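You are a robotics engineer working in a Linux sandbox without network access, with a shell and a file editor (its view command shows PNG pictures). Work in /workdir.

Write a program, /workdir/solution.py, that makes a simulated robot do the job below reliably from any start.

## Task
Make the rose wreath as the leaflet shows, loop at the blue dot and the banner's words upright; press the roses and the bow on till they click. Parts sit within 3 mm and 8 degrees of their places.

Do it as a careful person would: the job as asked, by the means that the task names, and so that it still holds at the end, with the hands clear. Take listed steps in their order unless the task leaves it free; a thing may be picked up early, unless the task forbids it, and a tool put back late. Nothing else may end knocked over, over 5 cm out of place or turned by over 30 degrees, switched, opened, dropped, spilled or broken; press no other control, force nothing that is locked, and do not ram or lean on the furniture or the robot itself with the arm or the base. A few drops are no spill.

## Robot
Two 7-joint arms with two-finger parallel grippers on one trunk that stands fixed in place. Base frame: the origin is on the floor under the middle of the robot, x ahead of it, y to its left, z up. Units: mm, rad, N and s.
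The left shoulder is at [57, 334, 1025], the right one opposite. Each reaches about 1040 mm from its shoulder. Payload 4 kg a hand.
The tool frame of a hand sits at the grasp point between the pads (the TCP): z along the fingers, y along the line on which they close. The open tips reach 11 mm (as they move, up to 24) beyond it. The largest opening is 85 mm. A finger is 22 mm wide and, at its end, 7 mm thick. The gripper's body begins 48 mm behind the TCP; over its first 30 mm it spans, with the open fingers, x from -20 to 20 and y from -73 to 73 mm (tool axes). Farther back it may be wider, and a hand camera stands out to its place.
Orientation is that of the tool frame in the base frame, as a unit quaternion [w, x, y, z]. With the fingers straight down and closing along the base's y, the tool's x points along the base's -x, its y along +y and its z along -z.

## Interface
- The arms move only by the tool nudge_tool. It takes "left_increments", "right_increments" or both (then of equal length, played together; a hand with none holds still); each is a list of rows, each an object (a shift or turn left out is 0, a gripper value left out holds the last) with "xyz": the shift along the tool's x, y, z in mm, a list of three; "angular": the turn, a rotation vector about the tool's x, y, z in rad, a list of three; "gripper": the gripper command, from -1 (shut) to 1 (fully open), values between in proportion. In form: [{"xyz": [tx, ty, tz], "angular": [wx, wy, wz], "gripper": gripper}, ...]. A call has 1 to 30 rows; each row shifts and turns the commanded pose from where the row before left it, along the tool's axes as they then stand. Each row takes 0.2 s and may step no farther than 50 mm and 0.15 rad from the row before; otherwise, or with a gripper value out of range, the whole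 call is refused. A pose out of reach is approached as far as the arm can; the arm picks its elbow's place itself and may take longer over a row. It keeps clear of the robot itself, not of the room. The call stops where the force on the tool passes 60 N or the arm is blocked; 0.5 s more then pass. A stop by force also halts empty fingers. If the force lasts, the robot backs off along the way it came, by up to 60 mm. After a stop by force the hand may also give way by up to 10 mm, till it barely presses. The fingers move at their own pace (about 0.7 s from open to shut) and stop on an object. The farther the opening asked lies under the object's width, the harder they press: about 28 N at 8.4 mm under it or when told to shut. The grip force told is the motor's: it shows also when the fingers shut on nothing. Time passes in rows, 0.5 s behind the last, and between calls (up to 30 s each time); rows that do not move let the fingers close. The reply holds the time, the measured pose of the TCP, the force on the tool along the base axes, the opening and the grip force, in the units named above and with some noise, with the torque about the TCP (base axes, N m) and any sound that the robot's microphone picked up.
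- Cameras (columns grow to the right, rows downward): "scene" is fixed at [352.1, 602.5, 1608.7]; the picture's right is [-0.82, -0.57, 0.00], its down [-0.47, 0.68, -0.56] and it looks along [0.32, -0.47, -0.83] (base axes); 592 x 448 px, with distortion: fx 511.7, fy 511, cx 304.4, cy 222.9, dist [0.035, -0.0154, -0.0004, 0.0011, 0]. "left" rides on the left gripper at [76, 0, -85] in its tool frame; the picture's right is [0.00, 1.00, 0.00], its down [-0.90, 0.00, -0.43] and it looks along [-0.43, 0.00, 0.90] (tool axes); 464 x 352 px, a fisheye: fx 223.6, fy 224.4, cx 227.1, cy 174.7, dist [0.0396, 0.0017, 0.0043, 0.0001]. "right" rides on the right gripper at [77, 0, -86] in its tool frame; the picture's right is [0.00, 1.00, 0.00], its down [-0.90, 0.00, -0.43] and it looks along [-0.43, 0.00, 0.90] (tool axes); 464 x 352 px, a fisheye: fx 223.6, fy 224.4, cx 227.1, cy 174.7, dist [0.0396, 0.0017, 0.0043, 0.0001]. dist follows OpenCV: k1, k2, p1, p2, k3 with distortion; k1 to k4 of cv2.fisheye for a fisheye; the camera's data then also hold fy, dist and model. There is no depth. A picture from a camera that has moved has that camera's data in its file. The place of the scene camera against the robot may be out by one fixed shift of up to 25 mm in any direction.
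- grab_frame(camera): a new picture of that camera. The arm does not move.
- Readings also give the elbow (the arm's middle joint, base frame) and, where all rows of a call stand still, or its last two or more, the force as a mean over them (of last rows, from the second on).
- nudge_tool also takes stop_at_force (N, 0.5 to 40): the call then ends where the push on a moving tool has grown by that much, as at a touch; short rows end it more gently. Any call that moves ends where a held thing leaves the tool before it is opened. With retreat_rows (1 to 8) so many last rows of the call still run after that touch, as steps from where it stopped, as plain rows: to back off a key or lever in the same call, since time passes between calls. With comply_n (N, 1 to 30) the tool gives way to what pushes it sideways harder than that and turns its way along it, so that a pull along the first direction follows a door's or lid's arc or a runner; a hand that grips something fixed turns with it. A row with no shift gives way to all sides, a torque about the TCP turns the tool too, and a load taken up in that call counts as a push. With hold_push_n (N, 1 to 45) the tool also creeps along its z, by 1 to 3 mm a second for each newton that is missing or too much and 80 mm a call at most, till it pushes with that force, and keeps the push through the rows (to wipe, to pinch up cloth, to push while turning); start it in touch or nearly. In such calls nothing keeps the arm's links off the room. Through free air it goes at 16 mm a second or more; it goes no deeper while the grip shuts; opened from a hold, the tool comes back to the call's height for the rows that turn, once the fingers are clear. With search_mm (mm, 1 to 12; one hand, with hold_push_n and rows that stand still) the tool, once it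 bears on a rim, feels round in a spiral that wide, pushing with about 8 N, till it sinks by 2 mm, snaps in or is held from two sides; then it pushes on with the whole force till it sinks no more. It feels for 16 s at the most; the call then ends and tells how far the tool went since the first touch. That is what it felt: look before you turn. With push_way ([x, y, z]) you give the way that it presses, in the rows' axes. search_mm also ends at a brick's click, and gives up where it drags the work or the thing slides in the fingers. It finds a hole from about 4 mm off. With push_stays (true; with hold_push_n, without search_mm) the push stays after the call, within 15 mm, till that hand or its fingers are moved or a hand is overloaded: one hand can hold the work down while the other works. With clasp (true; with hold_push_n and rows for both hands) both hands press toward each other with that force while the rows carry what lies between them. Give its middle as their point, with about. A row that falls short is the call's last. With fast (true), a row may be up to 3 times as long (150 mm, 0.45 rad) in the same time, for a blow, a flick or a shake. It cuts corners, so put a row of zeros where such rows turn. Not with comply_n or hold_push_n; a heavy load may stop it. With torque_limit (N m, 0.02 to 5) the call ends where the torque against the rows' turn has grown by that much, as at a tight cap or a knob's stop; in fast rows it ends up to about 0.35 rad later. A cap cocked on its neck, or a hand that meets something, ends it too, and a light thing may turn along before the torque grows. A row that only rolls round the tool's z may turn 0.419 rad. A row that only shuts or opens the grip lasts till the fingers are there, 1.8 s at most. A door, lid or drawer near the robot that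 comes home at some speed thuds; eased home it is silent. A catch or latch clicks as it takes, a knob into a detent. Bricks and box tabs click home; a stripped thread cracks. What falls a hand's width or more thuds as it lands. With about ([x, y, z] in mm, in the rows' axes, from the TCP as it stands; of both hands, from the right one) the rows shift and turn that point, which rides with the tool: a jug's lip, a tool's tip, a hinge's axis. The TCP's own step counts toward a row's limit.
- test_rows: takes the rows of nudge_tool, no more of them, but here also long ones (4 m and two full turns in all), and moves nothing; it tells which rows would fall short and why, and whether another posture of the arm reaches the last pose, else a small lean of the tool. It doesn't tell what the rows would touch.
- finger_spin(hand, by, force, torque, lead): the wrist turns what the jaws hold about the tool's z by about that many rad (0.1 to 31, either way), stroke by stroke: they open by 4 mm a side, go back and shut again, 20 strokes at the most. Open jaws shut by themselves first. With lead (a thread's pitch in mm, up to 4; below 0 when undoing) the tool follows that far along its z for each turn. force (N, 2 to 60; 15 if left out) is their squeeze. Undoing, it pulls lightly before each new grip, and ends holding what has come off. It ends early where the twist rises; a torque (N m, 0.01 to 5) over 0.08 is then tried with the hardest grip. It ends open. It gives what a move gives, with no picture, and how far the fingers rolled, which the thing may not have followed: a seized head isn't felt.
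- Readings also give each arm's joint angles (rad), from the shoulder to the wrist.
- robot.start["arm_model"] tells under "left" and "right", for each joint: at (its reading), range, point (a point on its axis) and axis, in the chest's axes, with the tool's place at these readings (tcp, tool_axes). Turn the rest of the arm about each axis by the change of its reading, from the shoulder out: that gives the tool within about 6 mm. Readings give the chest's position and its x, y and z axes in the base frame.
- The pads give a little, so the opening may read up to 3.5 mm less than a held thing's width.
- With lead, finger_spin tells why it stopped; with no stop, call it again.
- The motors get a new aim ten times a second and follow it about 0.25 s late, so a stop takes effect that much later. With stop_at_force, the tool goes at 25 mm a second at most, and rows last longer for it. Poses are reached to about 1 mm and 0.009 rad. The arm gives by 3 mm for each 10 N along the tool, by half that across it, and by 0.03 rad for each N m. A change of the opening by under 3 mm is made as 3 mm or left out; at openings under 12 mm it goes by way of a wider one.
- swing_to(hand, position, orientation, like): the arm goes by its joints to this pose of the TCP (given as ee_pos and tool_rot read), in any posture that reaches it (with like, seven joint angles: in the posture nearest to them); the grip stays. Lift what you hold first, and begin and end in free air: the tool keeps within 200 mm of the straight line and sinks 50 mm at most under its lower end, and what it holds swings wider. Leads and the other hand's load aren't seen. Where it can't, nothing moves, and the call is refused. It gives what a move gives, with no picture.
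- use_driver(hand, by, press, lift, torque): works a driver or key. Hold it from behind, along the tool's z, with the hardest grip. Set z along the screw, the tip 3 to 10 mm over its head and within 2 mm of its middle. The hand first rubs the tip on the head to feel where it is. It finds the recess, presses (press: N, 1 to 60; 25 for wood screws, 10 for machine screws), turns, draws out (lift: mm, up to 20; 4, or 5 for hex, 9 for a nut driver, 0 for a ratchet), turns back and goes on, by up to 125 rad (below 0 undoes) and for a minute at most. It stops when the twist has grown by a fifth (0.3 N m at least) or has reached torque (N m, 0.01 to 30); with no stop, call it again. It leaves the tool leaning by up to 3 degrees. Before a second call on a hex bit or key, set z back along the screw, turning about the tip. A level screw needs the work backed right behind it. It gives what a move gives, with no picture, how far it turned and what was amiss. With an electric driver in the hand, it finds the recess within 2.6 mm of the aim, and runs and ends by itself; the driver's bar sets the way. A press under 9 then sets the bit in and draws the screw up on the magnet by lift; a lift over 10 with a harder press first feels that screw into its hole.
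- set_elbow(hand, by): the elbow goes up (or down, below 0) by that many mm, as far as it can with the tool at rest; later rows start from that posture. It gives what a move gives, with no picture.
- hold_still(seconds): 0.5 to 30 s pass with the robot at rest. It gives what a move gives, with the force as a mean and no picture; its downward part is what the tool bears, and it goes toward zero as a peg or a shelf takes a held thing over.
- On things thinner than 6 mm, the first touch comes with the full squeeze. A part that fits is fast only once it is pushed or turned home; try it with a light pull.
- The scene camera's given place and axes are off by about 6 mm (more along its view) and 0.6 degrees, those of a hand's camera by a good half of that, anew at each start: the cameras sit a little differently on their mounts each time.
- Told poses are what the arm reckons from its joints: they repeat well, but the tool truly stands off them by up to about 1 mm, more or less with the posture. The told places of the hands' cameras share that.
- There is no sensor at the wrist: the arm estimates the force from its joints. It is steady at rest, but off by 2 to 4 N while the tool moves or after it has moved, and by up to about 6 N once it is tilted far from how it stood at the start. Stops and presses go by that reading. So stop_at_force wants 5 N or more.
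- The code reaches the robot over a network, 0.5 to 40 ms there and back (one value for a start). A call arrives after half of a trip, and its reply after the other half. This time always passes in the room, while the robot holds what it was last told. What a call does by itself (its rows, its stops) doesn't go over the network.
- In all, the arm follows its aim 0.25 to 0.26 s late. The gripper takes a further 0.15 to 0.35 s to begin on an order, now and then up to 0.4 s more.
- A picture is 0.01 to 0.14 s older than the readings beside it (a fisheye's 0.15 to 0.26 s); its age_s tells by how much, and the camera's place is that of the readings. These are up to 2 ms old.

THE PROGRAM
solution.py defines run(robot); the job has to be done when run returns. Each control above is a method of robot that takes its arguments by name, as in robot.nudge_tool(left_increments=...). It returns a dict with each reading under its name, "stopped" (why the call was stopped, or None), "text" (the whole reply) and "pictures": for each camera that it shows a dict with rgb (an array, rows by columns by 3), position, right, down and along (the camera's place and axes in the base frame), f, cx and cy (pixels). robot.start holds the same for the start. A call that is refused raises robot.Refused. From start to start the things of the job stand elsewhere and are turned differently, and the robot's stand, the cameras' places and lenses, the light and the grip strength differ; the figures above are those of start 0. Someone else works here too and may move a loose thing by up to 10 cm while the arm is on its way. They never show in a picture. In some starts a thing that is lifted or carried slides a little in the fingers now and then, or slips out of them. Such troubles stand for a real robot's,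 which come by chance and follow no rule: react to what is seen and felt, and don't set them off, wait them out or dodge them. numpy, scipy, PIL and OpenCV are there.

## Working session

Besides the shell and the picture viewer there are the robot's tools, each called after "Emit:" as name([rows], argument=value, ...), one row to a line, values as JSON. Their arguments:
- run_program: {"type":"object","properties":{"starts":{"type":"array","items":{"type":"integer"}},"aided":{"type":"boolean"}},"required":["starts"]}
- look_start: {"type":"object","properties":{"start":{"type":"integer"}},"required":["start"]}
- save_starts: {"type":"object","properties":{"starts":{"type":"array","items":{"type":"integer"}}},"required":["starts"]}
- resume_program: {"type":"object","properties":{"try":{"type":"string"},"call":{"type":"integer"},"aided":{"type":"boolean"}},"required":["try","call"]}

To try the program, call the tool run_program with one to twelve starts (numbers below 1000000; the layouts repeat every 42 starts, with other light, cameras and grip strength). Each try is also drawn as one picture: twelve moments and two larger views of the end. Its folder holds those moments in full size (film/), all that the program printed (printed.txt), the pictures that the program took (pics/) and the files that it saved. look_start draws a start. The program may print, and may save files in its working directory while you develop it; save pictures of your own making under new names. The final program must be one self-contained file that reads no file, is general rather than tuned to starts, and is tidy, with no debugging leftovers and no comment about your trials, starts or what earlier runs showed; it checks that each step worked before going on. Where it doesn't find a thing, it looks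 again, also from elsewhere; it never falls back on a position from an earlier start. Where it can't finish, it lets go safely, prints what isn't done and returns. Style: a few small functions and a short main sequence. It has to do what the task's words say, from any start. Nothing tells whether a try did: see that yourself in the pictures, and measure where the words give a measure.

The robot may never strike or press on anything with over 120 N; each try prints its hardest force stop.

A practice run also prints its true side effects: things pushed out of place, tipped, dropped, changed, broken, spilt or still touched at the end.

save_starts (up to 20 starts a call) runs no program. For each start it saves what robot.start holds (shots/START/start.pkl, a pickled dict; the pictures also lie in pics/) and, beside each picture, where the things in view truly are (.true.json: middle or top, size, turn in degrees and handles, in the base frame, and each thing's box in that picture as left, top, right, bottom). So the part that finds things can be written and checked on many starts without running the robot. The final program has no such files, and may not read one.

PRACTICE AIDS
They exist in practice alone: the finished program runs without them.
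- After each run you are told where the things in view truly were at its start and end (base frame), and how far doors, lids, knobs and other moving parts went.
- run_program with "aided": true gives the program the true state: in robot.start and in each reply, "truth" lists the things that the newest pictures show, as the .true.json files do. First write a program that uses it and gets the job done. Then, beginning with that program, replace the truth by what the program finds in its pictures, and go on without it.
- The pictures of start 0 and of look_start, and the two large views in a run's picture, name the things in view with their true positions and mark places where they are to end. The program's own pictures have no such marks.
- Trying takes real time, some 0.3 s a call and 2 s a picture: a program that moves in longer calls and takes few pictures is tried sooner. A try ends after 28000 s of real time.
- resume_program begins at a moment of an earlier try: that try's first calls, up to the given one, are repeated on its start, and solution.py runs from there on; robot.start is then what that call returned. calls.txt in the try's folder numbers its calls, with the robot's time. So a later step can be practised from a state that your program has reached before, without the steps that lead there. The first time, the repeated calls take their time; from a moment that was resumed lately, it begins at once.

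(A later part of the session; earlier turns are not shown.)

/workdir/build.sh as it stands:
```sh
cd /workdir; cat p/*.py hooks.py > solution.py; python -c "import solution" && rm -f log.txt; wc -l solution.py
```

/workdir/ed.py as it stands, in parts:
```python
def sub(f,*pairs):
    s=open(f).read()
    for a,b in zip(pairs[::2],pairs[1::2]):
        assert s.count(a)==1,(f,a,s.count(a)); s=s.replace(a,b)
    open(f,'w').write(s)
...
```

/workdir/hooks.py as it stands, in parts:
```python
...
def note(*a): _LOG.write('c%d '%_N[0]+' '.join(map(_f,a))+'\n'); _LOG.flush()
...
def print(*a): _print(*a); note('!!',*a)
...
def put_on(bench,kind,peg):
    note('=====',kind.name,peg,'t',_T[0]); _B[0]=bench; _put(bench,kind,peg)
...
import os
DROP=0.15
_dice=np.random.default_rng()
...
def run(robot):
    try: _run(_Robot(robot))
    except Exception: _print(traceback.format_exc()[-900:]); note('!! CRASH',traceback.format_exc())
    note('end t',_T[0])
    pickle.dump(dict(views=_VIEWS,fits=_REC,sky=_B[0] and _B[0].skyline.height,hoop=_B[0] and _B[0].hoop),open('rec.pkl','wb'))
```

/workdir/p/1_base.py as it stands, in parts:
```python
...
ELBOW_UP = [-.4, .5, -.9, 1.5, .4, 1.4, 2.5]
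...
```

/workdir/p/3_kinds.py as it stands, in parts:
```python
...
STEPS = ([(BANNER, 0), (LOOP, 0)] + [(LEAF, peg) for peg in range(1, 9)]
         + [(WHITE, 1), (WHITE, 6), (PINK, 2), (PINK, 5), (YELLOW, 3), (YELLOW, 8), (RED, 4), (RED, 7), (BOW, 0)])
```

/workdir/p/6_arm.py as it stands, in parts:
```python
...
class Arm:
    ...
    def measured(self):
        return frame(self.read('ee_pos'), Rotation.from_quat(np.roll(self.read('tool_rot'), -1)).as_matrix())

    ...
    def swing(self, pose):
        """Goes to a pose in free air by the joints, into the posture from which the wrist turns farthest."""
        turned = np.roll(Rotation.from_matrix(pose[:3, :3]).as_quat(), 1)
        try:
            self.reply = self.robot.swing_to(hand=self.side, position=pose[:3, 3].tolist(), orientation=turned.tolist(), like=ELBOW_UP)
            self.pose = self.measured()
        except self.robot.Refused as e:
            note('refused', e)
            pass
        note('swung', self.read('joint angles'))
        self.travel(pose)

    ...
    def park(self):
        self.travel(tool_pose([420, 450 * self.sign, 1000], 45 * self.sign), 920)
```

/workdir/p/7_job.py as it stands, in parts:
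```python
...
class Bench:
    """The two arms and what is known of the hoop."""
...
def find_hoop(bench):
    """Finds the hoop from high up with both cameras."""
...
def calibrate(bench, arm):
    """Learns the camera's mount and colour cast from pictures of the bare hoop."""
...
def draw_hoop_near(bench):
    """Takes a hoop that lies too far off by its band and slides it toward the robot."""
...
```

```bash
cd /workdir; cat p/7_job.py p/9_main.py
```

```text
# ---------------------------------------------------------------- the job

class Bench:
    """The two arms and what is known of the hoop."""

    def __init__(self, robot):
        self.skyline = Skyline()
        self.arms = self.left, self.right = Arm(robot, 'left', self.skyline), Arm(robot, 'right', self.skyline)
        self.hoop, self.active, self.home, self.overview, self.drawn_to = None, None, None, [], 0
        self.done, self.stands, self.bumps, self.beneath = [], [], [], []
        self.dice = np.random.default_rng(0)

    def use(self, arm):
        if self.active not in (None, arm):
            self.active.park()
        self.active = arm
        return arm

    def centre(self):
        return np.r_[self.hoop[:2], HOOP_TOP]

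    def tip(self, peg):
        return carry(hoop_pose(self.hoop), PEG_CIRCLE * unit(40. * peg) + PEG_TOP * UP)

    def known(self):
        """The parts on the wreath, and any that lies under the part being fetched, with their poses."""
        return [(kind, place_of(self.hoop, kind, peg)) for kind, peg in self.done] + self.beneath

    def without_done(self, view):
        view.ignore('blue', self.tip(0) + lathe((DOT, HOOP_TOP - PEG_TOP)))
        for kind, pose in self.known():
            view.disregard(kind, pose)
        return view

    def blooms(self):
        """The tops of the roses that are on the wreath."""
        return [carry(place_of(self.hoop, kind, peg), kind.top * UP) for kind, peg in self.done if kind.top]

    def waiting(self):
        """The parts that are still to be put on, with the poses at which they were sighted."""
        to_come = [kind for kind, _ in STEPS[len(self.done) + 1:]]
        return [(kind, lead) for arm in self.arms for kind, leads in arm.leads.items()
                for lead in [lead for lead in leads if lead[2, 3] > TABLE][:to_come.count(kind)]]

    def obstacles(self, near):
        """Points on the known things round a place."""
        points = [self.centre() + radius * unit(np.arange(0, 360, 5.)) for radius in np.linspace(HOOP_IN, HOOP_OUT, 5)]
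        points += [self.tip(peg) + lathe((3, 0), (3, -9))[::3] for peg in range(9) if apart(self.tip(peg), near) > 5]
        points += [carry(pose, kind.points) for kind, pose in self.known()]
        points += [carry(lead, kind.points) for kind, lead in self.waiting() if apart(lead[:3, 3], near) > 35]
        points = np.concatenate(points + self.stands + self.bumps)
        return points[apart(points, near) < 90]


def find_hoop(bench):
    """Finds the hoop from high up with both cameras."""
    for x, y in ((520, 300), (560, 220), (480, 260)):
        for arm in bench.arms:
            arm.swing(tool_pose([x, y * arm.sign, 1000], 15 * arm.sign))
        bench.overview = [arm.look() for arm in bench.arms]
        bench.hoop, score = spot_hoop(bench.overview)
        if score > .18:
            bench.home = bench.centre()
            for arm, view in zip(bench.arms, bench.overview):
                arm.gains = white_balance([view], bench.hoop)
                bench.skyline.carve(view.correct(arm.error, arm.gains))
                arm.park()
            return
    raise Trouble('the hoop is not to be seen')


def calibrate(bench, arm):
    """Learns the camera's mount and colour cast from pictures of the bare hoop."""
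    bench.use(arm)
    stations = (40, 250, 0), (40, 175, .3), (130, 175, -.3), (130, 240, .3), (220, 240, -.3), (220, 175, .3), (265, 175, -.2)
    for least in (150, 120, 50):
        toward = heading_of(bench.centre() - SHOULDER[arm.side])
        views = [arm.look_at(bench.centre(), distance, toward + arm.sign * roll, aside) for roll, distance, aside in stations]
        views = list(filter(None, views))
        x, agreeing = fit_hoop(views, spot_hoop(views[:1])[0], (12, 6, 3, 1.5), calibrate=True)
        if agreeing > least * len(stations):
            bench.hoop, arm.error, arm.gains = x[:3], x[3:], white_balance(views, x)
            return
        relocate_hoop(bench, arm)
    raise Trouble(f'the {arm.side} camera does not show the hoop well')


def relocate_hoop(bench, arm):
    """Looks for the hoop afresh, from well above."""
    for distance, back in ((290, 0), (260, 50), (320, 100), (230, -50)):
        view = arm.look_at(bench.centre() - [back, 0, 0], distance)
        if view:
            hoop, agreeing = max((fit_hoop([view], guess, (9, 4, 2, 1.5)) for guess in (bench.hoop, spot_hoop([view])[0])), key=lambda found: found[1])
            if agreeing > 60:
                bench.hoop = hoop
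                return view
    raise Trouble('the hoop is not to be seen')


def track_hoop(bench, view):
    """Takes the hoop's place from its edges; tells whether it was found."""
    hoop, agreeing = fit_hoop([view], bench.hoop, (4, 2, 1.5))
    if agreeing >= 25:
        bench.hoop = hoop
    return agreeing >= 25


def free_peg(bench, view, kind, peg):
    """The tip of a peg, if it shows free to take that part."""
    base = 0 if kind.top or peg in (2, 7) else 7.5 if peg else DOT
    return spot_peg(view, bench.tip(peg), kind.seat - 1.5 * bool(kind.top), base)


def track_peg(bench, view, kind, peg):
    """Turns and shifts the hoop's pose so that it agrees with a peg as seen; tells whether that peg shows free."""
    tip = free_peg(bench, view, kind, peg)
    if tip is not None:
        bench.hoop[2] += .6 * wrapped(heading_of(tip - bench.centre()) - bench.hoop[2] - 40 * peg)
        bench.hoop[:2] += (tip - bench.tip(peg))[:2]
    return tip is not None


def room_to_pull(bench, views):
    """How far the hoop should come toward the robot for both hands to reach all of its pegs, and can over bare table."""
    wanted = bench.hoop[0] - min(620, 60 + np.sqrt(680 ** 2 - (abs(bench.hoop[1]) + 330) ** 2))
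    rim = np.r_[bench.hoop[:2], TABLE] + (HOOP_OUT - 2) * unit(np.arange(130, 231, 5.))
    for pull in np.arange(25, wanted, 5):
        if np.max([view.sample(view.mask('table') * view.open, rim - [pull + 5, 0, 0]) for view in views], 0).mean() < .8:
            return pull
    return wanted


def draw_hoop_near(bench):
    """Takes a hoop that lies too far off by its band and slides it toward the robot."""
    for _ in range(3):
        if bench.hoop[0] < bench.drawn_to + 25 or room_to_pull(bench, bench.overview) < 10:
            break
        arm = bench.use(bench.left if bench.hoop[1] > -30 else bench.right)
        pull = room_to_pull(bench, bench.overview + [relocate_hoop(bench, arm)])
        note('pull', pull)
        between_pegs = 180 + wrapped(bench.hoop[2] + 20 - 180, 40)
        at = np.r_[bench.hoop[:2], TABLE + 3.5 + tip_reach(45)] + PEG_CIRCLE * unit(between_pegs)
        tool = tool_pose(at, between_pegs - 180 + 90 * arm.sign)
        arm.grip(70)
        arm.travel(raised(tool, 60))
        if pull > 0 and arm.feel(tool, 8):
            arm.grip(38)
            if arm.holding() and abs(arm.read('opening') - 43) < 3:
                arm.feel(frame([-pull, 0, 0]) @ tool, 15)
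                bench.hoop[0] += arm.pose[0, 3] - at[0]
                bench.drawn_to = bench.hoop[0]
            arm.grip(70)
        arm.go(raised(arm.pose, 60), step=10)
        relocate_hoop(bench, arm)


def outline_of_board(views, about):
    """The corners of the board on which the parts are laid out."""
    grid = level_grid(about - 230, about + 230, BOARD, 2.)
    labels, _ = ndimage.label(opened(overlay(views, 'board', grid), disc(7)) > .5)
    board = labels == 1 + np.bincount(labels[apart(grid, about) < 130], minlength=2)[1:].argmax()
    return cv2.boxPoints(cv2.minAreaRect(np.float32(grid[board][:, :2])))


def search(bench, arm, kind):
    """Yields places where a loose part may lie: from the last survey first, then from new ones."""
    side = bench.home + [10, 300 * arm.sign, 0]
    for spots in ([], [(-80, -70), (80, -70), (80, 90), (-80, 90)], [(0, -300), (-130, -180), (-130, 0), (0, 170), (130, 0), (100, -200)]):
        if spots:
            arm.grip(85)
            bench.beneath.clear()
            views = [arm.look_at(side + [x, y * arm.sign, 0], 250) for x, y in spots]
            arm.survey = [bench.without_done(view) for view in views if view]
            arm.leads = {}
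            arm.board = outline_of_board(arm.survey, side)
        if not arm.survey:
            continue
        if not arm.leads:
            for other in (ROSES + [BOW] if arm is bench.right else [BANNER, LOOP, LEAF]):
                arm.leads[other] = [pose for pose in sightings(other, arm.survey, side - [0, 100 * arm.sign, 0], 420) if is_loose(bench, other, pose)]
        while arm.leads[kind]:
            yield arm.leads[kind].pop(0)


def is_loose(bench, kind, pose):
    """Whether a pose is one for a part still to be put on: not among tall things, and not where a finished step is."""
    at = carry(pose, kind.contact)
    taken = [place_of(bench.hoop, done, peg)[:3, 3] for done, peg in bench.done if done.colours == kind.colours]
    return at[0] > 340 and bench.skyline.at(at) < 880 and all(apart(at, place) > 22 for place in taken)


@cache
def grips_of(kind):
    """The ways to hold a part, as poses of the tool in its frame; how badly each grips; and how badly it suits the peg."""
    leans = np.arange(-4, 4.1) * kind.give[1] if kind.give[1] else [0]
    back = frame((kind.depth - tip_reach(kind.squeeze[-1] + 2)) * UP)
    options = [(tool_pose(kind.contact, heading, tilt, lean) @ back, (lean / (kind.give[1] or 1)) ** 2, (tilt / kind.give[0]) ** 2)
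               for heading in {*kind.headings, 180} for tilt in range(-180, 180, 5) for lean in leans]
    options += [(frame(at) @ turn('x', roll) @ tool_pose([0, 0, 0], heading, tilt, lean) @ back, 4 + (lean / 8) ** 2, np.inf)
                for at, roll, heading, tilt, lean in product(kind.spots, (0, 90), (0, 180), range(-180, 180, 10), range(-20, 21, 10))]
    return tuple(map(np.array, zip(*options)))


def releases(held):
    """Orientations in which the tool can come down to the table, and the cost of each in setting held parts upright."""
    tools = np.array([tool_pose([0, 0, 0], 0, tilt, lean) for tilt in range(-70, 31, 4) for lean in range(-28, 29, 4)])
    left_over = np.degrees(np.arccos(np.clip(held[..., :3, 2] @ tools[:, 2, :3].T, -1, 1)))
    return tools, left_over / 3 + (180 - slant_of(tools)) ** 2 / 500


def lowest_tip(tools, opening):
    return carry(tools, hand_points(opening)[:4])[..., 2].min(-1)


def turned_goals(kind, goal):
    return np.array([goal @ turn('z', heading) for heading in kind.headings])


def choose_grip(bench, arm, kind, part, goals, noise):
    """The pose to take a part with so that it can be brought to one of the goals, or else stood up; and the cost of that."""
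    grips, loose, unsuited = grips_of(kind)
    tools = part @ grips
    contact = carry(part, kind.contact)
    level = HOOP_TOP + 3 if apart(contact, bench.centre()) < 135 else BOARD
    floor = max(TABLE + .8, min(contact[2] - 2.5, level + 1.2))
    if kind is BOW and slant_of(part) < 35:
        floor = contact[2] - kind.depth - .3  # over its tails
    lift = np.maximum(0, floor - np.minimum(lowest_tip(tools, kind.squeeze[-1]), lowest_tip(tools, kind.gap)))
    tools[:, :3, 3] -= tools[:, :3, 2] * lift[:, None]
    near = [carry(lead, other.top * UP) for other, lead in bench.waiting() if other.top and 30 < apart(lead[:3, 3], contact) < 140]
    costs = loose + (2 * lift / kind.depth) ** 2 + arm.strain(tools, kind.gap, near + bench.blooms(), contact)
    costs += abs(arm.roll(tools) - arm.roll(arm.pose)) / 150 + 1e3 * (slant_of(tools) < 105)
    costs += releases(np.linalg.inv(grips))[1].min(1) / 2 if goals is None else unsuited
    best = np.argsort(costs)[:300]
    costs = costs[best] + 3 * clash(tools[best], kind.gap, bench.obstacles(contact))
    if goals is not None:
        costs += arm.strain(goals[:, None] @ np.linalg.inv(part) @ tools[best], kind.gap, bench.blooms(), goals[0, :3, 3]).min(0)
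    pick = (costs + noise * bench.dice.random(len(costs))).argmin()
    return tools[best[pick]], costs[pick]


def free_spot(bench, arm):
    """The emptiest place of the board."""
    side = bench.home + [0, 300 * arm.sign, 0]
    grid = level_grid(side - 200, side + 200, BOARD, 2.)
    bare = overlay(arm.survey, 'board', grid) > .6
    for point in np.concatenate(bench.stands + [np.zeros((1, 3))]):
        bare[apart(grid, point) < 3] = False
    room = 2 * ndimage.distance_transform_edt(bare)
    score = np.minimum(room, 45) - np.maximum(0, apart(grid, SHOULDER[arm.side]) - 560) / 10
    return grid[np.unravel_index(score.argmax(), score.shape)]


def floor_under(arm, at):
    inside = cv2.pointPolygonTest(arm.board, tuple(map(float, at[:2])), True)
    return BOARD if inside + np.clip(2 * (at[2] - 753), -5, 5) > -6.5 else TABLE


def rested(arm, kind, pose):
    """A nearly level pose made level, and put on the table or the board if it is about there."""
    if slant_of(pose) > (15 if kind in ROSES else 6):
        return pose
    at = carry(pose, kind.contact) - kind.contact
    floor = floor_under(arm, at)
    return frame([*at[:2], floor if at[2] < floor + (9 if kind in ROSES else 3.5) else at[2]]) @ turn('z', heading_of(pose[:3, 0]))


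def recognise(bench, arm, kind, lead, wary):
    """Looks for a part near a lead, from more sides if it may not stand upright. Gives the views, its pose and the misfit."""
    views = [bench.without_done(view) for view in [arm.look_at(carry(lead, kind.contact), 185)] if view]
    near = [pose for pose in sightings(kind, views, lead[:3, 3], 130, 2.) if is_loose(bench, kind, pose)] if views else []
    if not near:
        return views, lead, np.inf
    part, misfit = fit(kind, views, min(near, key=lambda pose: apart(pose[:3, 3], lead[:3, 3])), (8, 8, 6, 6, 6, 20), (4, 3, 3, 2, 2))
    note('first', part, misfit)
    if misfit < .75 and (wary or misfit > .11 or slant_of(part) > 8) and kind is not BANNER:
        heading = arm.heading(arm.pose)
        more = [arm.look_at(carry(part, kind.middle), 165, heading + by, ahead=-.35) for by in (90, 180, 270)]
        views += [bench.without_done(view) for view in more if view]
        part, misfit = identify(kind, views, part)
        if kind is LEAF and misfit > .2:
            (upper, lower), both = untangle(kind, views, part)
            note('untangle', upper, lower, both, misfit)
            if both < min(.25, .6 * misfit):
                bench.beneath.append((kind, lower))
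                return [view.disregard(kind, lower) for view in views], upper, both
    if kind is BANNER and part[1, 0] > 0:
        part = part @ turn('z', 180)
    return views, part, misfit


def examine(bench, arm, kind, lead, peg, attempt):
    """Looks at a part, at last from over its grip. Gives its pose, the tool's pose and whether it can go straight on."""
    arm.grip(kind.gap)
    bench.beneath.clear()
    views, part, misfit = recognise(bench, arm, kind, lead, attempt > 0)
    hover, noise = None, attempt
    for _ in range(4):
        if misfit > min(.3 + .03 * attempt, .45):
            note('poor', part, misfit)
            return None
        goals = turned_goals(kind, place_of(bench.hoop, kind, peg))
        tool, cost = choose_grip(bench, arm, kind, rested(arm, kind, part), goals, noise)
        direct = cost < 12 + 4 * attempt and slant_of(part) < (15 if kind in ROSES else 40)
        if not direct:
            tool, cost = choose_grip(bench, arm, kind, rested(arm, kind, part), None, noise)
        note('plan', kind.name, part, misfit, direct, cost, arm.angles(tool))
        if cost > 60:
            return None
        if hover is not None and np.linalg.norm((tool @ frame(-32 * UP) - hover)[:3, 3]) < 12 and angle_between(tool, hover) < 20:
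            return part, tool, direct
        hover = tool @ frame(-32 * UP)
        arm.travel(hover, max(hover[2, 3] + 20, 850))
        views.append(bench.without_done(arm.look()))
        part, misfit = fit(kind, views, part, (5, 5, 8, 6, 6, 10))
        level = rested(arm, kind, part)
        if level is not part:
            part, misfit = fit(kind, views, level, (5, 5, .1 if level[2, 3] in (TABLE, BOARD) else 3, .2, .2, 10), (1.5, .7, .7))
        noise = 0
    return None


def take(bench, arm, kind, part, tool):
    """Grips a part and lifts it."""
    arm.settle(tool @ frame(-25 * UP))
    if not arm.feel(tool, 8) and np.linalg.norm((arm.pose - tool)[:3, 3]) > 3:
        bench.bumps.append(carry(arm.measured(), box((0,), (-kind.gap / 2 - 4, kind.gap / 2 + 4), (tip_reach(kind.gap),))))
        raise Trouble(f'the fingers met something beside the {kind.name}')
    arm.pinch(kind.squeeze[0], kind.squeeze[-1])
    arm.held, arm.taken_from = np.linalg.inv(arm.measured()) @ part, part
    arm.held[1, 3] -= carry(arm.held, kind.contact)[1] * (abs(arm.held[1, 2]) < .7)
    arm.at_grip = arm.look() if kind in ROSES else None
    note('gripped', arm.read('opening'), arm.read('grasp_force'))
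    arm.go(raised(arm.pose, 28), step=6)
    if not arm.holding() and abs(arm.held[1, 2]) < .7:
        raise Trouble(f'the {kind.name} is not in the fingers')
    if len(kind.stand) and slant_of(part) < 5 and part[2, 3] > BOARD + 4 and apart(part[:3, 3], bench.centre()) > 135:
        bench.stands.append(carry(part, kind.stand))


def tool_for(bench, arm, kind, goals):
    """The easiest pose of the tool that brings the held part to one of the goals."""
    tools = goals @ np.linalg.inv(arm.held)
    costs = arm.strain(tools, kind.gap, bench.blooms(), goals[0, :3, 3]) + abs(arm.roll(tools) - arm.roll(arm.pose)) / 150
    return tools[costs.argmin()]


def look_in_hand(bench, arm, kind):
    """Takes a picture and checks in it how the part sits in the fingers."""
    view = bench.without_done(arm.look())
    if not arm.holding():
        raise Trouble(f'the {kind.name} has left the fingers')
    if kind in ROSES:
        moved, likeness = drift(arm.at_grip, view, view.pixels(carry(view.tool @ arm.held, 30 * UP)))
        note('drift', moved, likeness)
        if moved > 3.5 or likeness < .2:
            raise Trouble(f'the {kind.name} has slid in the fingers')
    else:
        seen, misfit = fit(kind, [view], view.tool @ arm.held, (3, .8, 1, 8, 6, 3) if kind is BOW else (2, 1.2, 1, 1.5, 3, 2))
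        note('in hand', np.linalg.inv(view.tool @ arm.held) @ seen, misfit)
        if misfit > .45:
            raise Trouble(f'the {kind.name} has slid in the fingers')
        arm.held = np.linalg.inv(view.tool) @ seen
    view.disregard(kind, view.tool @ arm.held)
    return view


def vantage(bench, arm, kind, tool, peg):
    """A pose beside the tool's from which the camera looks down on the peg, past the held part, which stays over the table."""
    def slopes(points):
        return points[..., :2] / points[..., 2:]

    poses = np.array([frame(shift) @ tool for shift in level_grid((-90, -90), (91, 91), 0, 10).reshape(-1, 3)])
    ray = bench.tip(peg) - carry(poses, CAMERA_AT[None])[:, 0]
    seen, hidden = slopes(ray @ tool[:3, :3]), slopes(np.r_[carry(arm.held, kind.points), hand_points(kind.gap)[:8]] - CAMERA_AT)
    blocked = (apart(seen[:, None], hidden).min(1) < .16) | (seen[:, 0] < -.5) | (seen[:, 0] > .15)
    costs = arm.strain(poses, kind.gap) + (8 * apart(ray, 0) / ray[:, 2]) ** 2 + 100 * blocked
    costs += np.maximum(0, min(bench.tip(peg)[0], arm.board[:, 0].min() + 15) - (poses @ arm.held)[:, 0, 3])
    return poses[(costs + apart(poses[:, :3, 3], tool[:3, 3]) / 20).argmin()]


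def line_up(bench, arm, kind, peg):
    """Brings the part over its peg; gives the tool's pose with the part just on the peg's tip."""
    def over_tip():
        return tool_for(bench, arm, kind, turned_goals(kind, raised(place_of(bench.hoop, kind, peg), PEG_TOP - kind.seat)))

    for count in range(4):
        tool = over_tip()
        high = raised(tool, 38 if kind.top else 18)
        arm.travel(high if kind is BANNER else vantage(bench, arm, kind, high, peg), high[2, 3])
        view = look_in_hand(bench, arm, kind)
        found = track_hoop(bench, view) or count
        if found and kind is not BANNER:
            found = track_peg(bench, view, kind, peg) or (count and not kind.top)
        if not found:
            relocate_hoop(bench, arm)
        elif apart(over_tip()[:3, 3], tool[:3, 3]) < 8:
            tool = over_tip()
            arm.travel(raised(tool, 8), high[2, 3])
            return tool
    raise Trouble(f'the {kind.name} could not be lined up with its peg')


def thread(arm, kind, tool):
    """Lowers the part onto its peg, trying round about where it lands on the tip."""
    hops = [np.zeros(3)] + [r * unit(a) for r, step in ((1.5, 60), (2.9, 30)) for a in range(0, 360, step)]
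    for count, hop in enumerate(hops):
        arm.settle(frame(hop + 3 * UP) @ tool)
        over = arm.pose
        arm.play(arm.rows(raised(over, -6.5), 1.2) + [{}, {}])
        lag = arm.read('ee_pos')[2] - arm.pose[2, 3]
        note('probe', count, hop @ tool[:3, :3], lag, arm.read('force'), arm.read('grasp_force'))
        if not arm.holding():
            raise Trouble(f'the {kind.name} has left the fingers')
        if lag < 1.3:
            down = raised(over, kind.seat - PEG_TOP - 3 + (1.5 if kind.top else .3))
            floor = TABLE + 1.5 if kind is BANNER else kind.seat + .7
            down = raised(down, max(0, floor - lowest_tip(down, kind.squeeze[-1])))
            arm.feel(down, 7, 2.5)
            note('seated', arm.read('ee_pos')[2] - down[2, 3], arm.read('force'))
            if arm.read('ee_pos')[2] - down[2, 3] < (3 if kind.top else 6):
                return
        arm.play(arm.rows(over, 4))
    raise Trouble(f'the {kind.name} does not go onto its peg')


def straighten(bench, arm, kind, peg):
    """Makes sure that the held part is round its peg, and turns it to where it has to point."""
    look_in_hand(bench, arm, kind)
    goal, part = place_of(bench.hoop, kind, peg), arm.measured() @ arm.held
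    note('on peg', np.linalg.inv(goal) @ part)
    if apart(part[:3, 3], goal[:3, 3]) > 5 or slant_of(part) > 18:
        raise Trouble(f'the {kind.name} is not on its peg')
    twist = wrapped(heading_of(goal[:3, 0]) - heading_of(part[:3, 0]), kind.period)
    if kind in (LOOP, LEAF, BOW) and abs(twist) > 2:
        arm.play(arm.rows(frame(part[:3, 3]) @ turn('z', twist) @ frame(-part[:3, 3]) @ arm.pose))


def clings(arm, kind):
    """Whether a part has gone along with one of the opening fingers."""
    view = arm.look()
    seen, misfit = fit(kind, [view], view.tool @ arm.held, (3, 8, 2, 4, 4, 15))
    note('clings', np.linalg.inv(view.tool) @ seen, misfit)
    return misfit < .3 and abs(carry(np.linalg.inv(view.tool) @ seen, kind.contact)[1]) > 5


def let_go(arm, kind, back=12):
    """Opens the fingers and draws back; a leaf that is caught on a finger is rocked loose first."""
    arm.grip(kind.gap)
    pose, tips = arm.pose, frame(tip_reach(kind.gap) * UP)
    for rock in (-20, 20, -28, 28):
        if kind is LEAF and slant_of(pose @ arm.held) < 18 and clings(arm, kind):
            arm.play(arm.rows(raised(pose @ tips @ turn('y', rock) @ np.linalg.inv(tips), 1)) + arm.rows(pose) + [{}])
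        else:
            break
    arm.go(arm.pose @ frame(-back * UP), raised(arm.pose @ frame(-back * UP), 25), step=8)


def set_down(bench, arm, kind):
    """Puts the held part on a free place of the board, as nearly upright as the hand can turn it; the long banner where it was."""
    if kind is BANNER:
        tool = arm.taken_from @ np.linalg.inv(arm.held)
    else:
        tools, costs = releases(arm.held)
        tool = tools[costs.argmin()]
        tool = frame(-carry(tool @ arm.held, kind.middle)) @ tool
        hand = carry(tool, hand_points(kind.gap))[:, 2]
        lowest = min(carry(tool @ arm.held, kind.points)[:, 2].min(), hand[:8].min() - 1, hand[8:].min() - 20)
        spot = free_spot(bench, arm) - lowest * UP
        tools = np.array([frame(spot) @ turn('z', heading) @ tool for heading in range(0, 360, 15)])
        goal = place_of(bench.hoop, *STEPS[len(bench.done)])
        askew = abs(wrapped(heading_of((tools @ arm.held)[:, :3, 0]) - heading_of(goal[:3, 0]), kind.period)) * (kind not in ROSES)
        tool = tools[(arm.strain(tools, kind.gap, bench.blooms()) + abs(arm.roll(tools) - arm.roll(arm.pose)) / 150 + askew / 30).argmin()]
    part = tool @ arm.held
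    note('set down', part, arm.angles(tool))
    arm.travel(raised(tool, 12), tool[2, 3] + 62)
    arm.feel(raised(tool, -1.5), 8, 1.5)
    arm.leads[kind].insert(0, frame([*part[:2, 3], BOARD]))
    let_go(arm, kind, 12 if slant_of(part) < 20 else 60)


def back_off(bench, arm, kind):
    """Goes up, and puts down what is still in the fingers."""
    arm.play(arm.rows(raised(arm.pose, 25), 8))
    if arm.holding():
        set_down(bench, arm, kind)


def press(bench, arm, kind, peg):
    """Presses the part down with the shut finger tips till it clicks, or is felt to be home."""
    arm.grip(0)
    top = carry(place_of(bench.hoop, kind, peg), kind.top * UP)
    heading = arm.heading(arm.pose)
    tools = np.array([tool_pose(top, heading + by, tilt) @ frame([-min(tilt, 8), 0, -tip_reach(0)])
                      for by in range(-180, 180, 15) for tilt in range(0, 31, 5)])
    tool = tools[(arm.strain(tools, 0, own=top) + abs(arm.roll(tools) - arm.roll(arm.pose)) / 60).argmin()]
    arm.travel(raised(tool, 12), tool[2, 3] + 12)
    for depth in range(7, 38, 3):
        if arm.clicked or arm.read('force')[2] > 32:
            break
        arm.play(arm.rows(raised(tool, -depth), 2.5) + [{}])
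        note('press', depth, arm.read('ee_pos')[2] - tool[2, 3], arm.read('force'), arm.clicked)
    home = arm.clicked or (arm.read('force')[2] > 28 and -4 < arm.read('ee_pos')[2] - tool[2, 3] < 0)
    arm.play(arm.rows(raised(tool, 15), 6))
    if not home:
        raise Trouble(f'the {kind.name} did not click')


def sits_right(bench, view, kind, peg):
    """Checks in a picture that the part sits on its peg as the leaflet shows."""
    goal = place_of(bench.hoop, kind, peg)
    seen, misfit = fit(kind, [view], raised(goal, 1.5 * bool(kind.top)), (4, 4, .1, 1, 1, 10))
    off = np.linalg.inv(goal) @ seen
    note('check', off, misfit)
    if kind.top and (misfit > .2 or apart(off[:3, 3], 0) > 2.5) and free_peg(bench, view, kind, peg) is not None:
        return False
    if kind in ROSES:
        return misfit < .6 and apart(off[:3, 3], 0) < 7
    return misfit < .45 and apart(off[:3, 3], 0) < 5 and abs(heading_of(off[:3, 0])) < 6


def is_on(bench, arm, kind, peg):
    """Looks afresh whether the part has got onto its peg."""
    arm.grip(85)
    relocate_hoop(bench, arm)
    view = arm.look_at(bench.tip(peg), 165)
    if view is None:
        return False
    bench.without_done(view)
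    track_hoop(bench, view)
    return sits_right(bench, view, kind, peg)


def fetch(bench, arm, kind, peg, attempt):
    """Finds a part and takes it up so that it can go on its peg; one that lies awkwardly is stood on the board first."""
    for count in range(4):
        found = next(filter(None, (examine(bench, arm, kind, lead, peg, attempt + count) for lead in search(bench, arm, kind))), None)
        if found is None:
            raise Trouble(f'no loose {kind.name} is to be seen')
        part, tool, direct = found
        arm.leads[kind].insert(0, part)
        take(bench, arm, kind, part, tool)
        arm.leads[kind].pop(0)
        if direct:
            return
        set_down(bench, arm, kind)
    raise Trouble(f'the {kind.name} could not be taken the right way round')


def place(bench, arm, kind, peg):
    """Puts the held part on its peg and lets it go."""
    thread(arm, kind, line_up(bench, arm, kind, peg))
    if not arm.clicked:
        straighten(bench, arm, kind, peg)
    let_go(arm, kind)
    if not sits_right(bench, bench.without_done(arm.look()), kind, peg) and not arm.clicked:
        raise Trouble(f'the {kind.name} does not sit right')


def put_on(bench, kind, peg):
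    """Does one step of the leaflet, trying again where something goes wrong."""
    arm = bench.right if kind.top else bench.left
    arm.clicked = False
    for attempt in range(8):
        try:
            if attempt:
                back_off(bench, arm, kind)
            draw_hoop_near(bench)
            bench.use(arm)
            if not (attempt and is_on(bench, arm, kind, peg)):
                fetch(bench, arm, kind, peg, attempt)
                place(bench, arm, kind, peg)
            if kind.top:
                press(bench, arm, kind, peg)
            bench.done.append((kind, peg))
            bench.bumps.clear()
            return
        except Trouble as trouble:
            print(f'Peg {peg}: {trouble}.')
            if not arm.holding():
                arm.leads.get(kind, []).insert(0, frame([*arm.pose[:2, 3], TABLE]))
    with suppress(Trouble):
        back_off(bench, arm, kind)
    raise Trouble(f'the {kind.name} for peg {peg} could not be put on')


def run(robot):
    bench = Bench(robot)
    try:
        find_hoop(bench)
        draw_hoop_near(bench)
        for arm in (bench.right, bench.left):
            calibrate(bench, arm)
        for kind, peg in STEPS:
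            put_on(bench, kind, peg)
    except Trouble as trouble:
        print('Stopped:', trouble)
    for arm in bench.arms:
        arm.park()
```

```bash
cd /workdir; ls; ls runs | tail -8; ls runs/043_start12; cat ed.py; cat st.py; cat runs/043_start12/printed.txt
```

```text
base0.py
bowhull.npy
build.sh
cal.pkl
cal32.pkl
cal32b.pkl
calib0.py
cam.py
crops.py
data.py
dev.py
ed.py
ex.py
exp2.py
exp_tail.py
fitbow.py
hooks.py
hull.py
lf.py
lg.sh
mkexp.sh
mont.py
ov.py
p
pics
reach.py
runs
shots
solution.py
src
st.py
start0
t1.py
t10.py
t11.py
t12.py
t13.py
t14.py
t15.py
t16.py
t17.py
t18.py
t19.py
t2.py
t20.py
t21.py
t22.py
t23.py
t24.py
t25.py
t26.py
t27.py
t28.py
t29.py
t3.py
t30.py
t31.py
t32.py
t33.py
t4.py
t5.py
t6.py
t7.py
t8.py
t9.py
tab.py
v
vf.py
vv.py
039_start57
040_start57
041_start57
042_start57
043_start10
043_start11
043_start12
043_start9
calls.txt
film
film.png
log.txt
pics
printed.txt
rec.pkl
solution.py
def sub(f,*pairs):
    s=open(f).read()
    for a,b in zip(pairs[::2],pairs[1::2]):
        assert s.count(a)==1,(f,a,s.count(a)); s=s.replace(a,b)
    open(f,'w').write(s)
def between(f,a,b,new):
    s=open(f).read(); i=s.index(a); j=s.index(b,i) if b else len(s); open(f,'w').write(s[:i]+new+s[j:])
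B,V,K,F,H,A,J,M=['/workdir/p/'+n+'.py' for n in '1_base 2_view 3_kinds 4_fit 5_hoop 6_arm 7_job 9_main'.split()]
import re,glob,sys
for f in sorted(glob.glob(f'/workdir/runs/{sys.argv[1]}*/log.txt'),key=lambda f:(f[14:17],int(re.search(r'start(\d+)',f)[1]))):
    o=[]; t=open(f).read()
    for blk in t.split('===== ')[1:]:
        p=re.findall(r'probe (\d+) \[(.*?)\]',blk); s=re.findall(r'seated (\S+)',blk); n=blk.count('gripped')
        o.append(blk[0]+(p[-1][0] if p else '-')+('(%s)'%s[-1] if s and abs(float(s[-1]))>1.5 else '')+'*'*(n-1)+'!'*blk.count('!!'))
    print(f[14:-8],*o,re.findall(r'end t (\d+)',t))
Peg 0: the left arm was stopped: stopped in row 8 (left hand): the held thing left the tool; the commanded pose is now the measured one.
Peg 7: the left arm was stopped: TEST DROP.
Peg 3: the right arm was stopped: TEST DROP.
```

```bash
cd /workdir; python - <<'E'
from ed import *
open(M,'w').write('''def run(robot):
    bench = Bench(robot)
    try:
        find_hoop(bench)
        draw_hoop_near(bench)
        for arm in (bench.right, bench.left):
            calibrate(bench, arm)
        for kind, peg in STEPS:
            put_on(bench, kind, peg)
    except (Trouble, robot.Refused) as trouble:
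        print(f'Stopped: {trouble}.')
        print('Not done:', ', '.join(f'{kind.name} on peg {peg}' for kind, peg in STEPS[len(bench.done):]))
    for arm in bench.arms:
        with suppress(Trouble, robot.Refused):
            arm.park()
''')
sub(A,'''        try:
            self.reply = self.robot.swing_to(hand=self.side, position=pose[:3, 3].tolist(), orientation=turned.tolist(), like=ELBOW_UP)
            self.pose = self.measured()
        except self.robot.Refused as e:
            note('refused', e)
            pass
''','''        with suppress(self.robot.Refused):
            self.reply = self.robot.swing_to(hand=self.side, position=pose[:3, 3].tolist(), orientation=turned.tolist(), like=ELBOW_UP)
            self.pose = self.measured()
''')
sub('hooks.py','DROP=0.15','DROP=0.08')
E
sh build.sh
```

```text
1400 solution.py
```

Emit:
run_program(starts=[57,111,13,14,15,16])

```text
start 57: the program ran to its end; ended at 1563 s after 1019 calls; force stops 0; side effects: wreath bow broken; picture: runs/044_start57/film.png
truly, at the start (base frame, mm): wreath hoop middle [732.0, -32.0, 765.0], turned -89.0 degrees; greeting banner middle [785.0, 255.0, 769.0], turned -90.0 degrees; hanging loop middle [691.0, 166.0, 769.0], turned 180.0 degrees; leaf pair middle [575.0, 347.0, 768.0], turned -90.0 degrees; leaf pair middle [575.0, 255.0, 768.0], turned -90.0 degrees; leaf pair middle [575.0, 163.0, 768.0], turned -90.0 degrees; leaf pair middle [633.0, 347.0, 768.0], turned -90.0 degrees; leaf pair middle [633.0, 255.0, 768.0], turned -90.0 degrees; leaf pair middle [633.0, 163.0, 768.0], turned -90.0 degrees; leaf pair middle [691.0, 347.0, 768.0], turned -90.0 degrees; leaf pair middle [691.0, 255.0, 768.0], turned -90.0 degrees; wreath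 rose middle [751.0, -353.0, 774.0], turned 178.0 degrees; wreath rose middle [559.0, -283.0, 774.0], turned 129.0 degrees; wreath rose middle [850.0, -372.0, 774.0], turned -123.0 degrees; wreath rose middle [589.0, -483.0, 768.0], turned -114.0 degrees; wreath rose middle [698.0, -430.0, 774.0], turned -94.0 degrees
truly, at the end (base frame, mm): wreath hoop middle [618.0, -35.0, 765.0], turned -91.0 degrees; greeting banner middle [634.0, -34.0, 761.0], turned -91.0 degrees; hanging loop middle [730.0, -36.0, 765.0], turned -91.0 degrees; leaf pair middle [570.0, -114.0, 767.0], turned -100.0 degrees; leaf pair middle [530.0, -65.0, 767.0], turned -140.0 degrees; leaf pair middle [573.0, 47.0, 767.0], turned -40.0 degrees; leaf pair middle [636.0, 56.0, 767.0], turned -81.0 degrees; leaf pair middle [691.0, 24.0, 767.0], turned -122.0 degrees; leaf pair middle [532.0, -1.0, 767.0], turned 177.0 degrees; leaf pair middle [688.0, -96.0, 767.0], turned -21.0 degrees; leaf pair middle [633.0, -126.0, 767.0], turned -61.0 degrees; wreath rose middle [690.0, 24.0, 789.0], turned -141.0 degrees; wreath rose middle [530.0, -65.0, 789.0], turned 154.0 degrees; wreath rose middle [688.0, -96.0, 789.0], turned -101.0 degrees; wreath rose middle [632.0, -127.0, 789.0], turned -51.0 degrees; wreath rose middle [636.0, 57.0, 789.0], turned 1.0 degrees
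Peg 2: the right arm was stopped: TEST DROP.
Peg 5: no loose pink rose is to be seen.
Peg 5: no loose pink rose is to be seen.
Peg 5: the right arm did not get to [ 638. -297.  873.].
Peg 0: the right arm did not get to [713. -37. 825.].
Peg 0: the right arm did not get to [713. -35. 826.].
Peg 0: the right arm was stopped: stopped in row 4 (right hand): the held thing left the tool; the commanded pose is now the measured one.

start 111: the program ran to its end; ended at 2805 s after 1823 calls; force stops 0; side effects: none; picture: runs/044_start111/film.png
truly, at the start (base frame, mm): wreath hoop middle [693.0, -92.0, 765.0], turned -90.0 degrees; greeting banner middle [723.0, 196.0, 769.0], turned -91.0 degrees; hanging loop middle [627.0, 110.0, 769.0], turned 179.0 degrees; leaf pair middle [515.0, 293.0, 768.0], turned -91.0 degrees; leaf pair middle [513.0, 201.0, 768.0], turned -91.0 degrees; leaf pair middle [511.0, 109.0, 768.0], turned -91.0 degrees; leaf pair middle [573.0, 292.0, 768.0], turned -91.0 degrees; leaf pair middle [571.0, 200.0, 768.0], turned -91.0 degrees; leaf pair middle [569.0, 108.0, 768.0], turned -91.0 degrees; leaf pair middle [631.0, 291.0, 768.0], turned -91.0 degrees; leaf pair middle [629.0, 199.0, 768.0], turned -91.0 degrees; wreath rose middle [642.0, -415.0, 774.0], turned 22.0 degrees; wreath rose middle [510.0, -278.0, 774.0], turned 118.0 degrees; wreath rose middle [705.0, -343.0, 774.0], turned -92.0 degrees; wreath rose middle [468.0, -502.0, 765.0], turned 153.0 degrees; wreath rose middle [665.0, -489.0, 774.0], turned 165.0 degrees
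truly, at the end (base frame, mm): wreath hoop middle [598.0, -91.0, 765.0], turned -89.0 degrees; greeting banner middle [627.0, 107.0, 764.0], turned -22.0 degrees; hanging loop middle [710.0, -89.0, 765.0], turned -89.0 degrees; leaf pair middle [512.0, -124.0, 767.0], turned -138.0 degrees; leaf pair middle [538.0, 185.0, 762.0], turned 0.0 degrees; leaf pair middle [671.0, -149.0, 767.0], turned -19.0 degrees; leaf pair middle [553.0, -172.0, 767.0], turned -91.0 degrees; leaf pair middle [550.0, -11.0, 767.0], turned -17.0 degrees; leaf pair middle [669.0, -30.0, 767.0], turned 61.0 degrees; leaf pair middle [510.0, -60.0, 767.0], turned -179.0 degrees; wreath rose middle [668.0, -30.0, 789.0], turned 49.0 degrees; wreath rose middle [577.0, -43.0, 765.0], turned -170.0 degrees; wreath rose middle [705.0, -343.0, 774.0], turned -92.0 degrees; wreath rose middle [468.0, -502.0, 765.0], turned 153.0 degrees; wreath rose middle [534.0, -343.0, 771.0], turned -173.0 degrees; wreath rose middle [553.0, -172.0, 789.0], turned -136.0 degrees
Peg 2: the left arm was stopped: TEST DROP.
Peg 7: the left arm was stopped: TEST DROP.
Peg 7: the leaf pair is not in the fingers.
Peg 8: no loose leaf pair is to be seen.
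Peg 8: no loose leaf pair is to be seen.
Peg 8: no loose leaf pair is to be seen.
Peg 8: no loose leaf pair is to be seen.
Peg 8: no loose leaf pair is to be seen.
Peg 8: no loose leaf pair is to be seen.
Peg 8: no loose leaf pair is to be seen.
Peg 2: the pink rose could not be lined up with its peg.
Peg 2: the pink rose could not be lined up with its peg.
Peg 2: the pink rose could not be lined up with its peg.
Peg 2: the pink rose could not be lined up with its peg.
Peg 2: the pink rose could not be lined up with its peg.
Peg 2: the right arm was stopped: TEST DROP.
Peg 2: the pink rose could not be lined up with its peg.
Peg 2: the right arm was stopped: TEST DROP.
Stopped: the pink rose for peg 2 could not be put on.
Not done: pink rose on peg 2, pink rose on peg 5, yellow rose on peg 3, yellow rose on peg 8, red rose on peg 4, red rose on peg 7, bow on peg 0

start 13: the program ran to its end; ended at 1771 s after 1162 calls; force stops 0; side effects: none; picture: runs/044_start13/film.png
truly, at the start (base frame, mm): wreath hoop middle [630.0, -39.0, 765.0], turned -83.0 degrees; greeting banner middle [748.0, 261.0, 769.0], turned -89.0 degrees; hanging loop middle [656.0, 169.0, 769.0], turned -179.0 degrees; leaf pair middle [535.0, 347.0, 768.0], turned -89.0 degrees; leaf pair middle [538.0, 255.0, 768.0], turned -89.0 degrees; leaf pair middle [540.0, 163.0, 768.0], turned -89.0 degrees; leaf pair middle [593.0, 349.0, 768.0], turned -89.0 degrees; leaf pair middle [596.0, 257.0, 768.0], turned -89.0 degrees; leaf pair middle [598.0, 165.0, 768.0], turned -89.0 degrees; leaf pair middle [651.0, 350.0, 768.0], turned -89.0 degrees; leaf pair middle [654.0, 258.0, 768.0], turned -89.0 degrees; wreath rose middle [705.0, -349.0, 774.0], turned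 -16.0 degrees; wreath rose middle [553.0, -210.0, 774.0], turned -94.0 degrees; wreath rose middle [788.0, -329.0, 774.0], turned -69.0 degrees; wreath rose middle [499.0, -434.0, 774.0], turned 55.0 degrees; wreath rose middle [598.0, -420.0, 774.0], turned 129.0 degrees
truly, at the end (base frame, mm): wreath hoop middle [561.0, -43.0, 765.0], turned -82.0 degrees; greeting banner middle [578.0, -40.0, 761.0], turned -82.0 degrees; hanging loop middle [672.0, -29.0, 765.0], turned -88.0 degrees; leaf pair middle [504.0, 30.0, 767.0], turned -31.0 degrees; leaf pair middle [479.0, -86.0, 767.0], turned -133.0 degrees; leaf pair middle [641.0, -92.0, 767.0], turned -10.0 degrees; leaf pair middle [526.0, -129.0, 767.0], turned -91.0 degrees; leaf pair middle [470.0, -23.0, 767.0], turned -171.0 degrees; leaf pair middle [623.0, 26.0, 767.0], turned -110.0 degrees; leaf pair middle [564.0, 50.0, 767.0], turned -72.0 degrees; leaf pair middle [590.0, -131.0, 767.0], turned -49.0 degrees; wreath rose middle [623.0, 27.0, 789.0], turned 26.0 degrees; wreath rose middle [553.0, -210.0, 774.0], turned -94.0 degrees; wreath rose middle [788.0, -329.0, 774.0], turned -69.0 degrees; wreath rose middle [499.0, -434.0, 774.0], turned 55.0 degrees; wreath rose middle [598.0, -420.0, 774.0], turned 129.0 degrees
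Peg 6: no loose white rose is to be seen.
Peg 6: no loose white rose is to be seen.
Peg 6: no loose white rose is to be seen.
Peg 6: no loose white rose is to be seen.
Peg 6: no loose white rose is to be seen.
Peg 6: no loose white rose is to be seen.
Peg 6: no loose white rose is to be seen.
Peg 6: no loose white rose is to be seen.
Stopped: the white rose for peg 6 could not be put on.
Not done: white rose on peg 6, pink rose on peg 2, pink rose on peg 5, yellow rose on peg 3, yellow rose on peg 8, red rose on peg 4, red rose on peg 7, bow on peg 0

start 14: the program ran to its end; ended at 1805 s after 1126 calls; force stops 0; side effects: none; picture: runs/044_start14/film.png
truly, at the start (base frame, mm): wreath hoop middle [605.0, -97.0, 765.0], turned -86.0 degrees; greeting banner middle [681.0, 196.0, 769.0], turned -94.0 degrees; hanging loop middle [580.0, 114.0, 769.0], turned 176.0 degrees; leaf pair middle [478.0, 303.0, 768.0], turned -94.0 degrees; leaf pair middle [471.0, 211.0, 768.0], turned -94.0 degrees; leaf pair middle [465.0, 119.0, 768.0], turned -94.0 degrees; leaf pair middle [536.0, 298.0, 768.0], turned -94.0 degrees; leaf pair middle [529.0, 207.0, 768.0], turned -94.0 degrees; leaf pair middle [522.0, 115.0, 768.0], turned -94.0 degrees; leaf pair middle [593.0, 294.0, 768.0], turned -94.0 degrees; leaf pair middle [587.0, 203.0, 768.0], turned -94.0 degrees; wreath rose middle [616.0, -337.0, 774.0], turned 64.0 degrees; wreath rose middle [548.0, -259.0, 774.0], turned -89.0 degrees; wreath rose middle [709.0, -387.0, 774.0], turned -145.0 degrees; wreath rose middle [499.0, -551.0, 766.0], turned -170.0 degrees; wreath rose middle [567.0, -505.0, 774.0], turned -131.0 degrees
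truly, at the end (base frame, mm): wreath hoop middle [587.0, -97.0, 765.0], turned -85.0 degrees; greeting banner middle [604.0, -96.0, 761.0], turned -85.0 degrees; hanging loop middle [698.0, -89.0, 765.0], turned -86.0 degrees; leaf pair middle [503.0, -136.0, 767.0], turned -134.0 degrees; leaf pair middle [535.0, -21.0, 767.0], turned -35.0 degrees; leaf pair middle [611.0, -187.0, 767.0], turned -55.0 degrees; leaf pair middle [547.0, -181.0, 767.0], turned -95.0 degrees; leaf pair middle [663.0, -151.0, 767.0], turned -14.0 degrees; leaf pair middle [596.0, -4.0, 767.0], turned -75.0 degrees; leaf pair middle [653.0, -32.0, 767.0], turned 65.0 degrees; leaf pair middle [498.0, -72.0, 767.0], turned -175.0 degrees; wreath rose middle [654.0, -32.0, 789.0], turned 94.0 degrees; wreath rose middle [596.0, -4.0, 789.0], turned -53.0 degrees; wreath rose middle [663.0, -151.0, 789.0], turned -127.0 degrees; wreath rose middle [611.0, -187.0, 789.0], turned -140.0 degrees; wreath rose middle [503.0, -136.0, 789.0], turned -29.0 degrees
Peg 2: the right arm was stopped: stopped in row 9 (right hand): the held thing left the tool; the commanded pose is now the measured one.
Peg 0: the right arm was stopped: TEST DROP.
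Peg 0: no loose bow is to be seen.
Peg 0: no loose bow is to be seen.
Peg 0: no loose bow is to be seen.
Peg 0: no loose bow is to be seen.
Peg 0: no loose bow is to be seen.
Peg 0: no loose bow is to be seen.
Peg 0: no loose bow is to be seen.
Stopped: the bow for peg 0 could not be put on.
Not done: bow on peg 0

start 15: the program ran to its end; ended at 848 s after 624 calls; force stops 0; side effects: none; picture: runs/044_start15/film.png
truly, at the start (base frame, mm): wreath hoop middle [732.0, -31.0, 765.0], turned -89.0 degrees; greeting banner middle [785.0, 255.0, 769.0], turned -90.0 degrees; hanging loop middle [691.0, 166.0, 769.0], turned 180.0 degrees; leaf pair middle [575.0, 347.0, 768.0], turned -90.0 degrees; leaf pair middle [575.0, 255.0, 768.0], turned -90.0 degrees; leaf pair middle [575.0, 163.0, 768.0], turned -90.0 degrees; leaf pair middle [633.0, 347.0, 768.0], turned -90.0 degrees; leaf pair middle [633.0, 255.0, 768.0], turned -90.0 degrees; leaf pair middle [633.0, 163.0, 768.0], turned -90.0 degrees; leaf pair middle [691.0, 347.0, 768.0], turned -90.0 degrees; leaf pair middle [691.0, 255.0, 768.0], turned -90.0 degrees; wreath rose middle [751.0, -353.0, 774.0], turned 178.0 degrees; wreath rose middle [559.0, -283.0, 774.0], turned 129.0 degrees; wreath rose middle [850.0, -372.0, 774.0], turned -123.0 degrees; wreath rose middle [589.0, -483.0, 768.0], turned -114.0 degrees; wreath rose middle [698.0, -430.0, 774.0], turned -94.0 degrees
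truly, at the end (base frame, mm): wreath hoop middle [619.0, -30.0, 765.0], turned -89.0 degrees; greeting banner middle [635.0, -29.0, 761.0], turned -89.0 degrees; hanging loop middle [730.0, -29.0, 765.0], turned -90.0 degrees; leaf pair middle [531.0, 1.0, 767.0], turned -179.0 degrees; leaf pair middle [533.0, -62.0, 767.0], turned -139.0 degrees; leaf pair middle [691.0, -88.0, 767.0], turned -19.0 degrees; leaf pair middle [572.0, 51.0, 767.0], turned -39.0 degrees; leaf pair middle [634.0, 62.0, 767.0], turned -79.0 degrees; leaf pair middle [689.0, 30.0, 767.0], turned -119.0 degrees; leaf pair middle [636.0, -121.0, 767.0], turned -59.0 degrees; leaf pair middle [573.0, -110.0, 767.0], turned -99.0 degrees; wreath rose middle [690.0, 31.0, 789.0], turned -139.0 degrees; wreath rose middle [532.0, -63.0, 789.0], turned 156.0 degrees; wreath rose middle [691.0, -89.0, 789.0], turned -101.0 degrees; wreath rose middle [636.0, -121.0, 789.0], turned -64.0 degrees; wreath rose middle [634.0, 62.0, 789.0], turned -54.0 degrees

start 16: the program ran to its end; ended at 957 s after 694 calls; force stops 0; side effects: none; picture: runs/044_start16/film.png
truly, at the start (base frame, mm): wreath hoop middle [669.0, -78.0, 765.0], turned -86.0 degrees; greeting banner middle [792.0, 215.0, 769.0], turned -87.0 degrees; hanging loop middle [703.0, 121.0, 769.0], turned -177.0 degrees; leaf pair middle [576.0, 295.0, 768.0], turned -87.0 degrees; leaf pair middle [582.0, 203.0, 768.0], turned -87.0 degrees; leaf pair middle [587.0, 111.0, 768.0], turned -87.0 degrees; leaf pair middle [634.0, 298.0, 768.0], turned -87.0 degrees; leaf pair middle [640.0, 206.0, 768.0], turned -87.0 degrees; leaf pair middle [645.0, 114.0, 768.0], turned -87.0 degrees; leaf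 pair middle [692.0, 301.0, 768.0], turned -87.0 degrees; leaf pair middle [698.0, 210.0, 768.0], turned -87.0 degrees; wreath rose middle [724.0, -330.0, 774.0], turned 144.0 degrees; wreath rose middle [596.0, -285.0, 774.0], turned -142.0 degrees; wreath rose middle [849.0, -393.0, 774.0], turned 0.0 degrees; wreath rose middle [607.0, -480.0, 774.0], turned -92.0 degrees; wreath rose middle [706.0, -499.0, 774.0], turned -61.0 degrees
truly, at the end (base frame, mm): wreath hoop middle [605.0, -79.0, 765.0], turned -85.0 degrees; greeting banner middle [621.0, -78.0, 761.0], turned -85.0 degrees; hanging loop middle [716.0, -70.0, 765.0], turned -86.0 degrees; leaf pair middle [552.0, -3.0, 767.0], turned -35.0 degrees; leaf pair middle [514.0, -55.0, 767.0], turned -175.0 degrees; leaf pair middle [628.0, -169.0, 767.0], turned -55.0 degrees; leaf pair middle [520.0, -118.0, 767.0], turned -136.0 degrees; leaf pair middle [680.0, -132.0, 767.0], turned -17.0 degrees; leaf pair middle [565.0, -163.0, 767.0], turned -96.0 degrees; leaf pair middle [670.0, -13.0, 767.0], turned -111.0 degrees; leaf pair middle [613.0, 13.0, 767.0], turned -74.0 degrees; wreath rose middle [565.0, -163.0, 789.0], turned 156.0 degrees; wreath rose middle [613.0, 14.0, 789.0], turned -112.0 degrees; wreath rose middle [681.0, -133.0, 789.0], turned 17.0 degrees; wreath rose middle [515.0, -55.0, 789.0], turned -111.0 degrees; wreath rose middle [520.0, -118.0, 789.0], turned -27.0 degrees
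Peg 4: the left arm was stopped: TEST DROP.
Peg 0: the right arm was stopped: stopped in row 27 (right hand): the held thing left the tool; the commanded pose is now the measured one.
```

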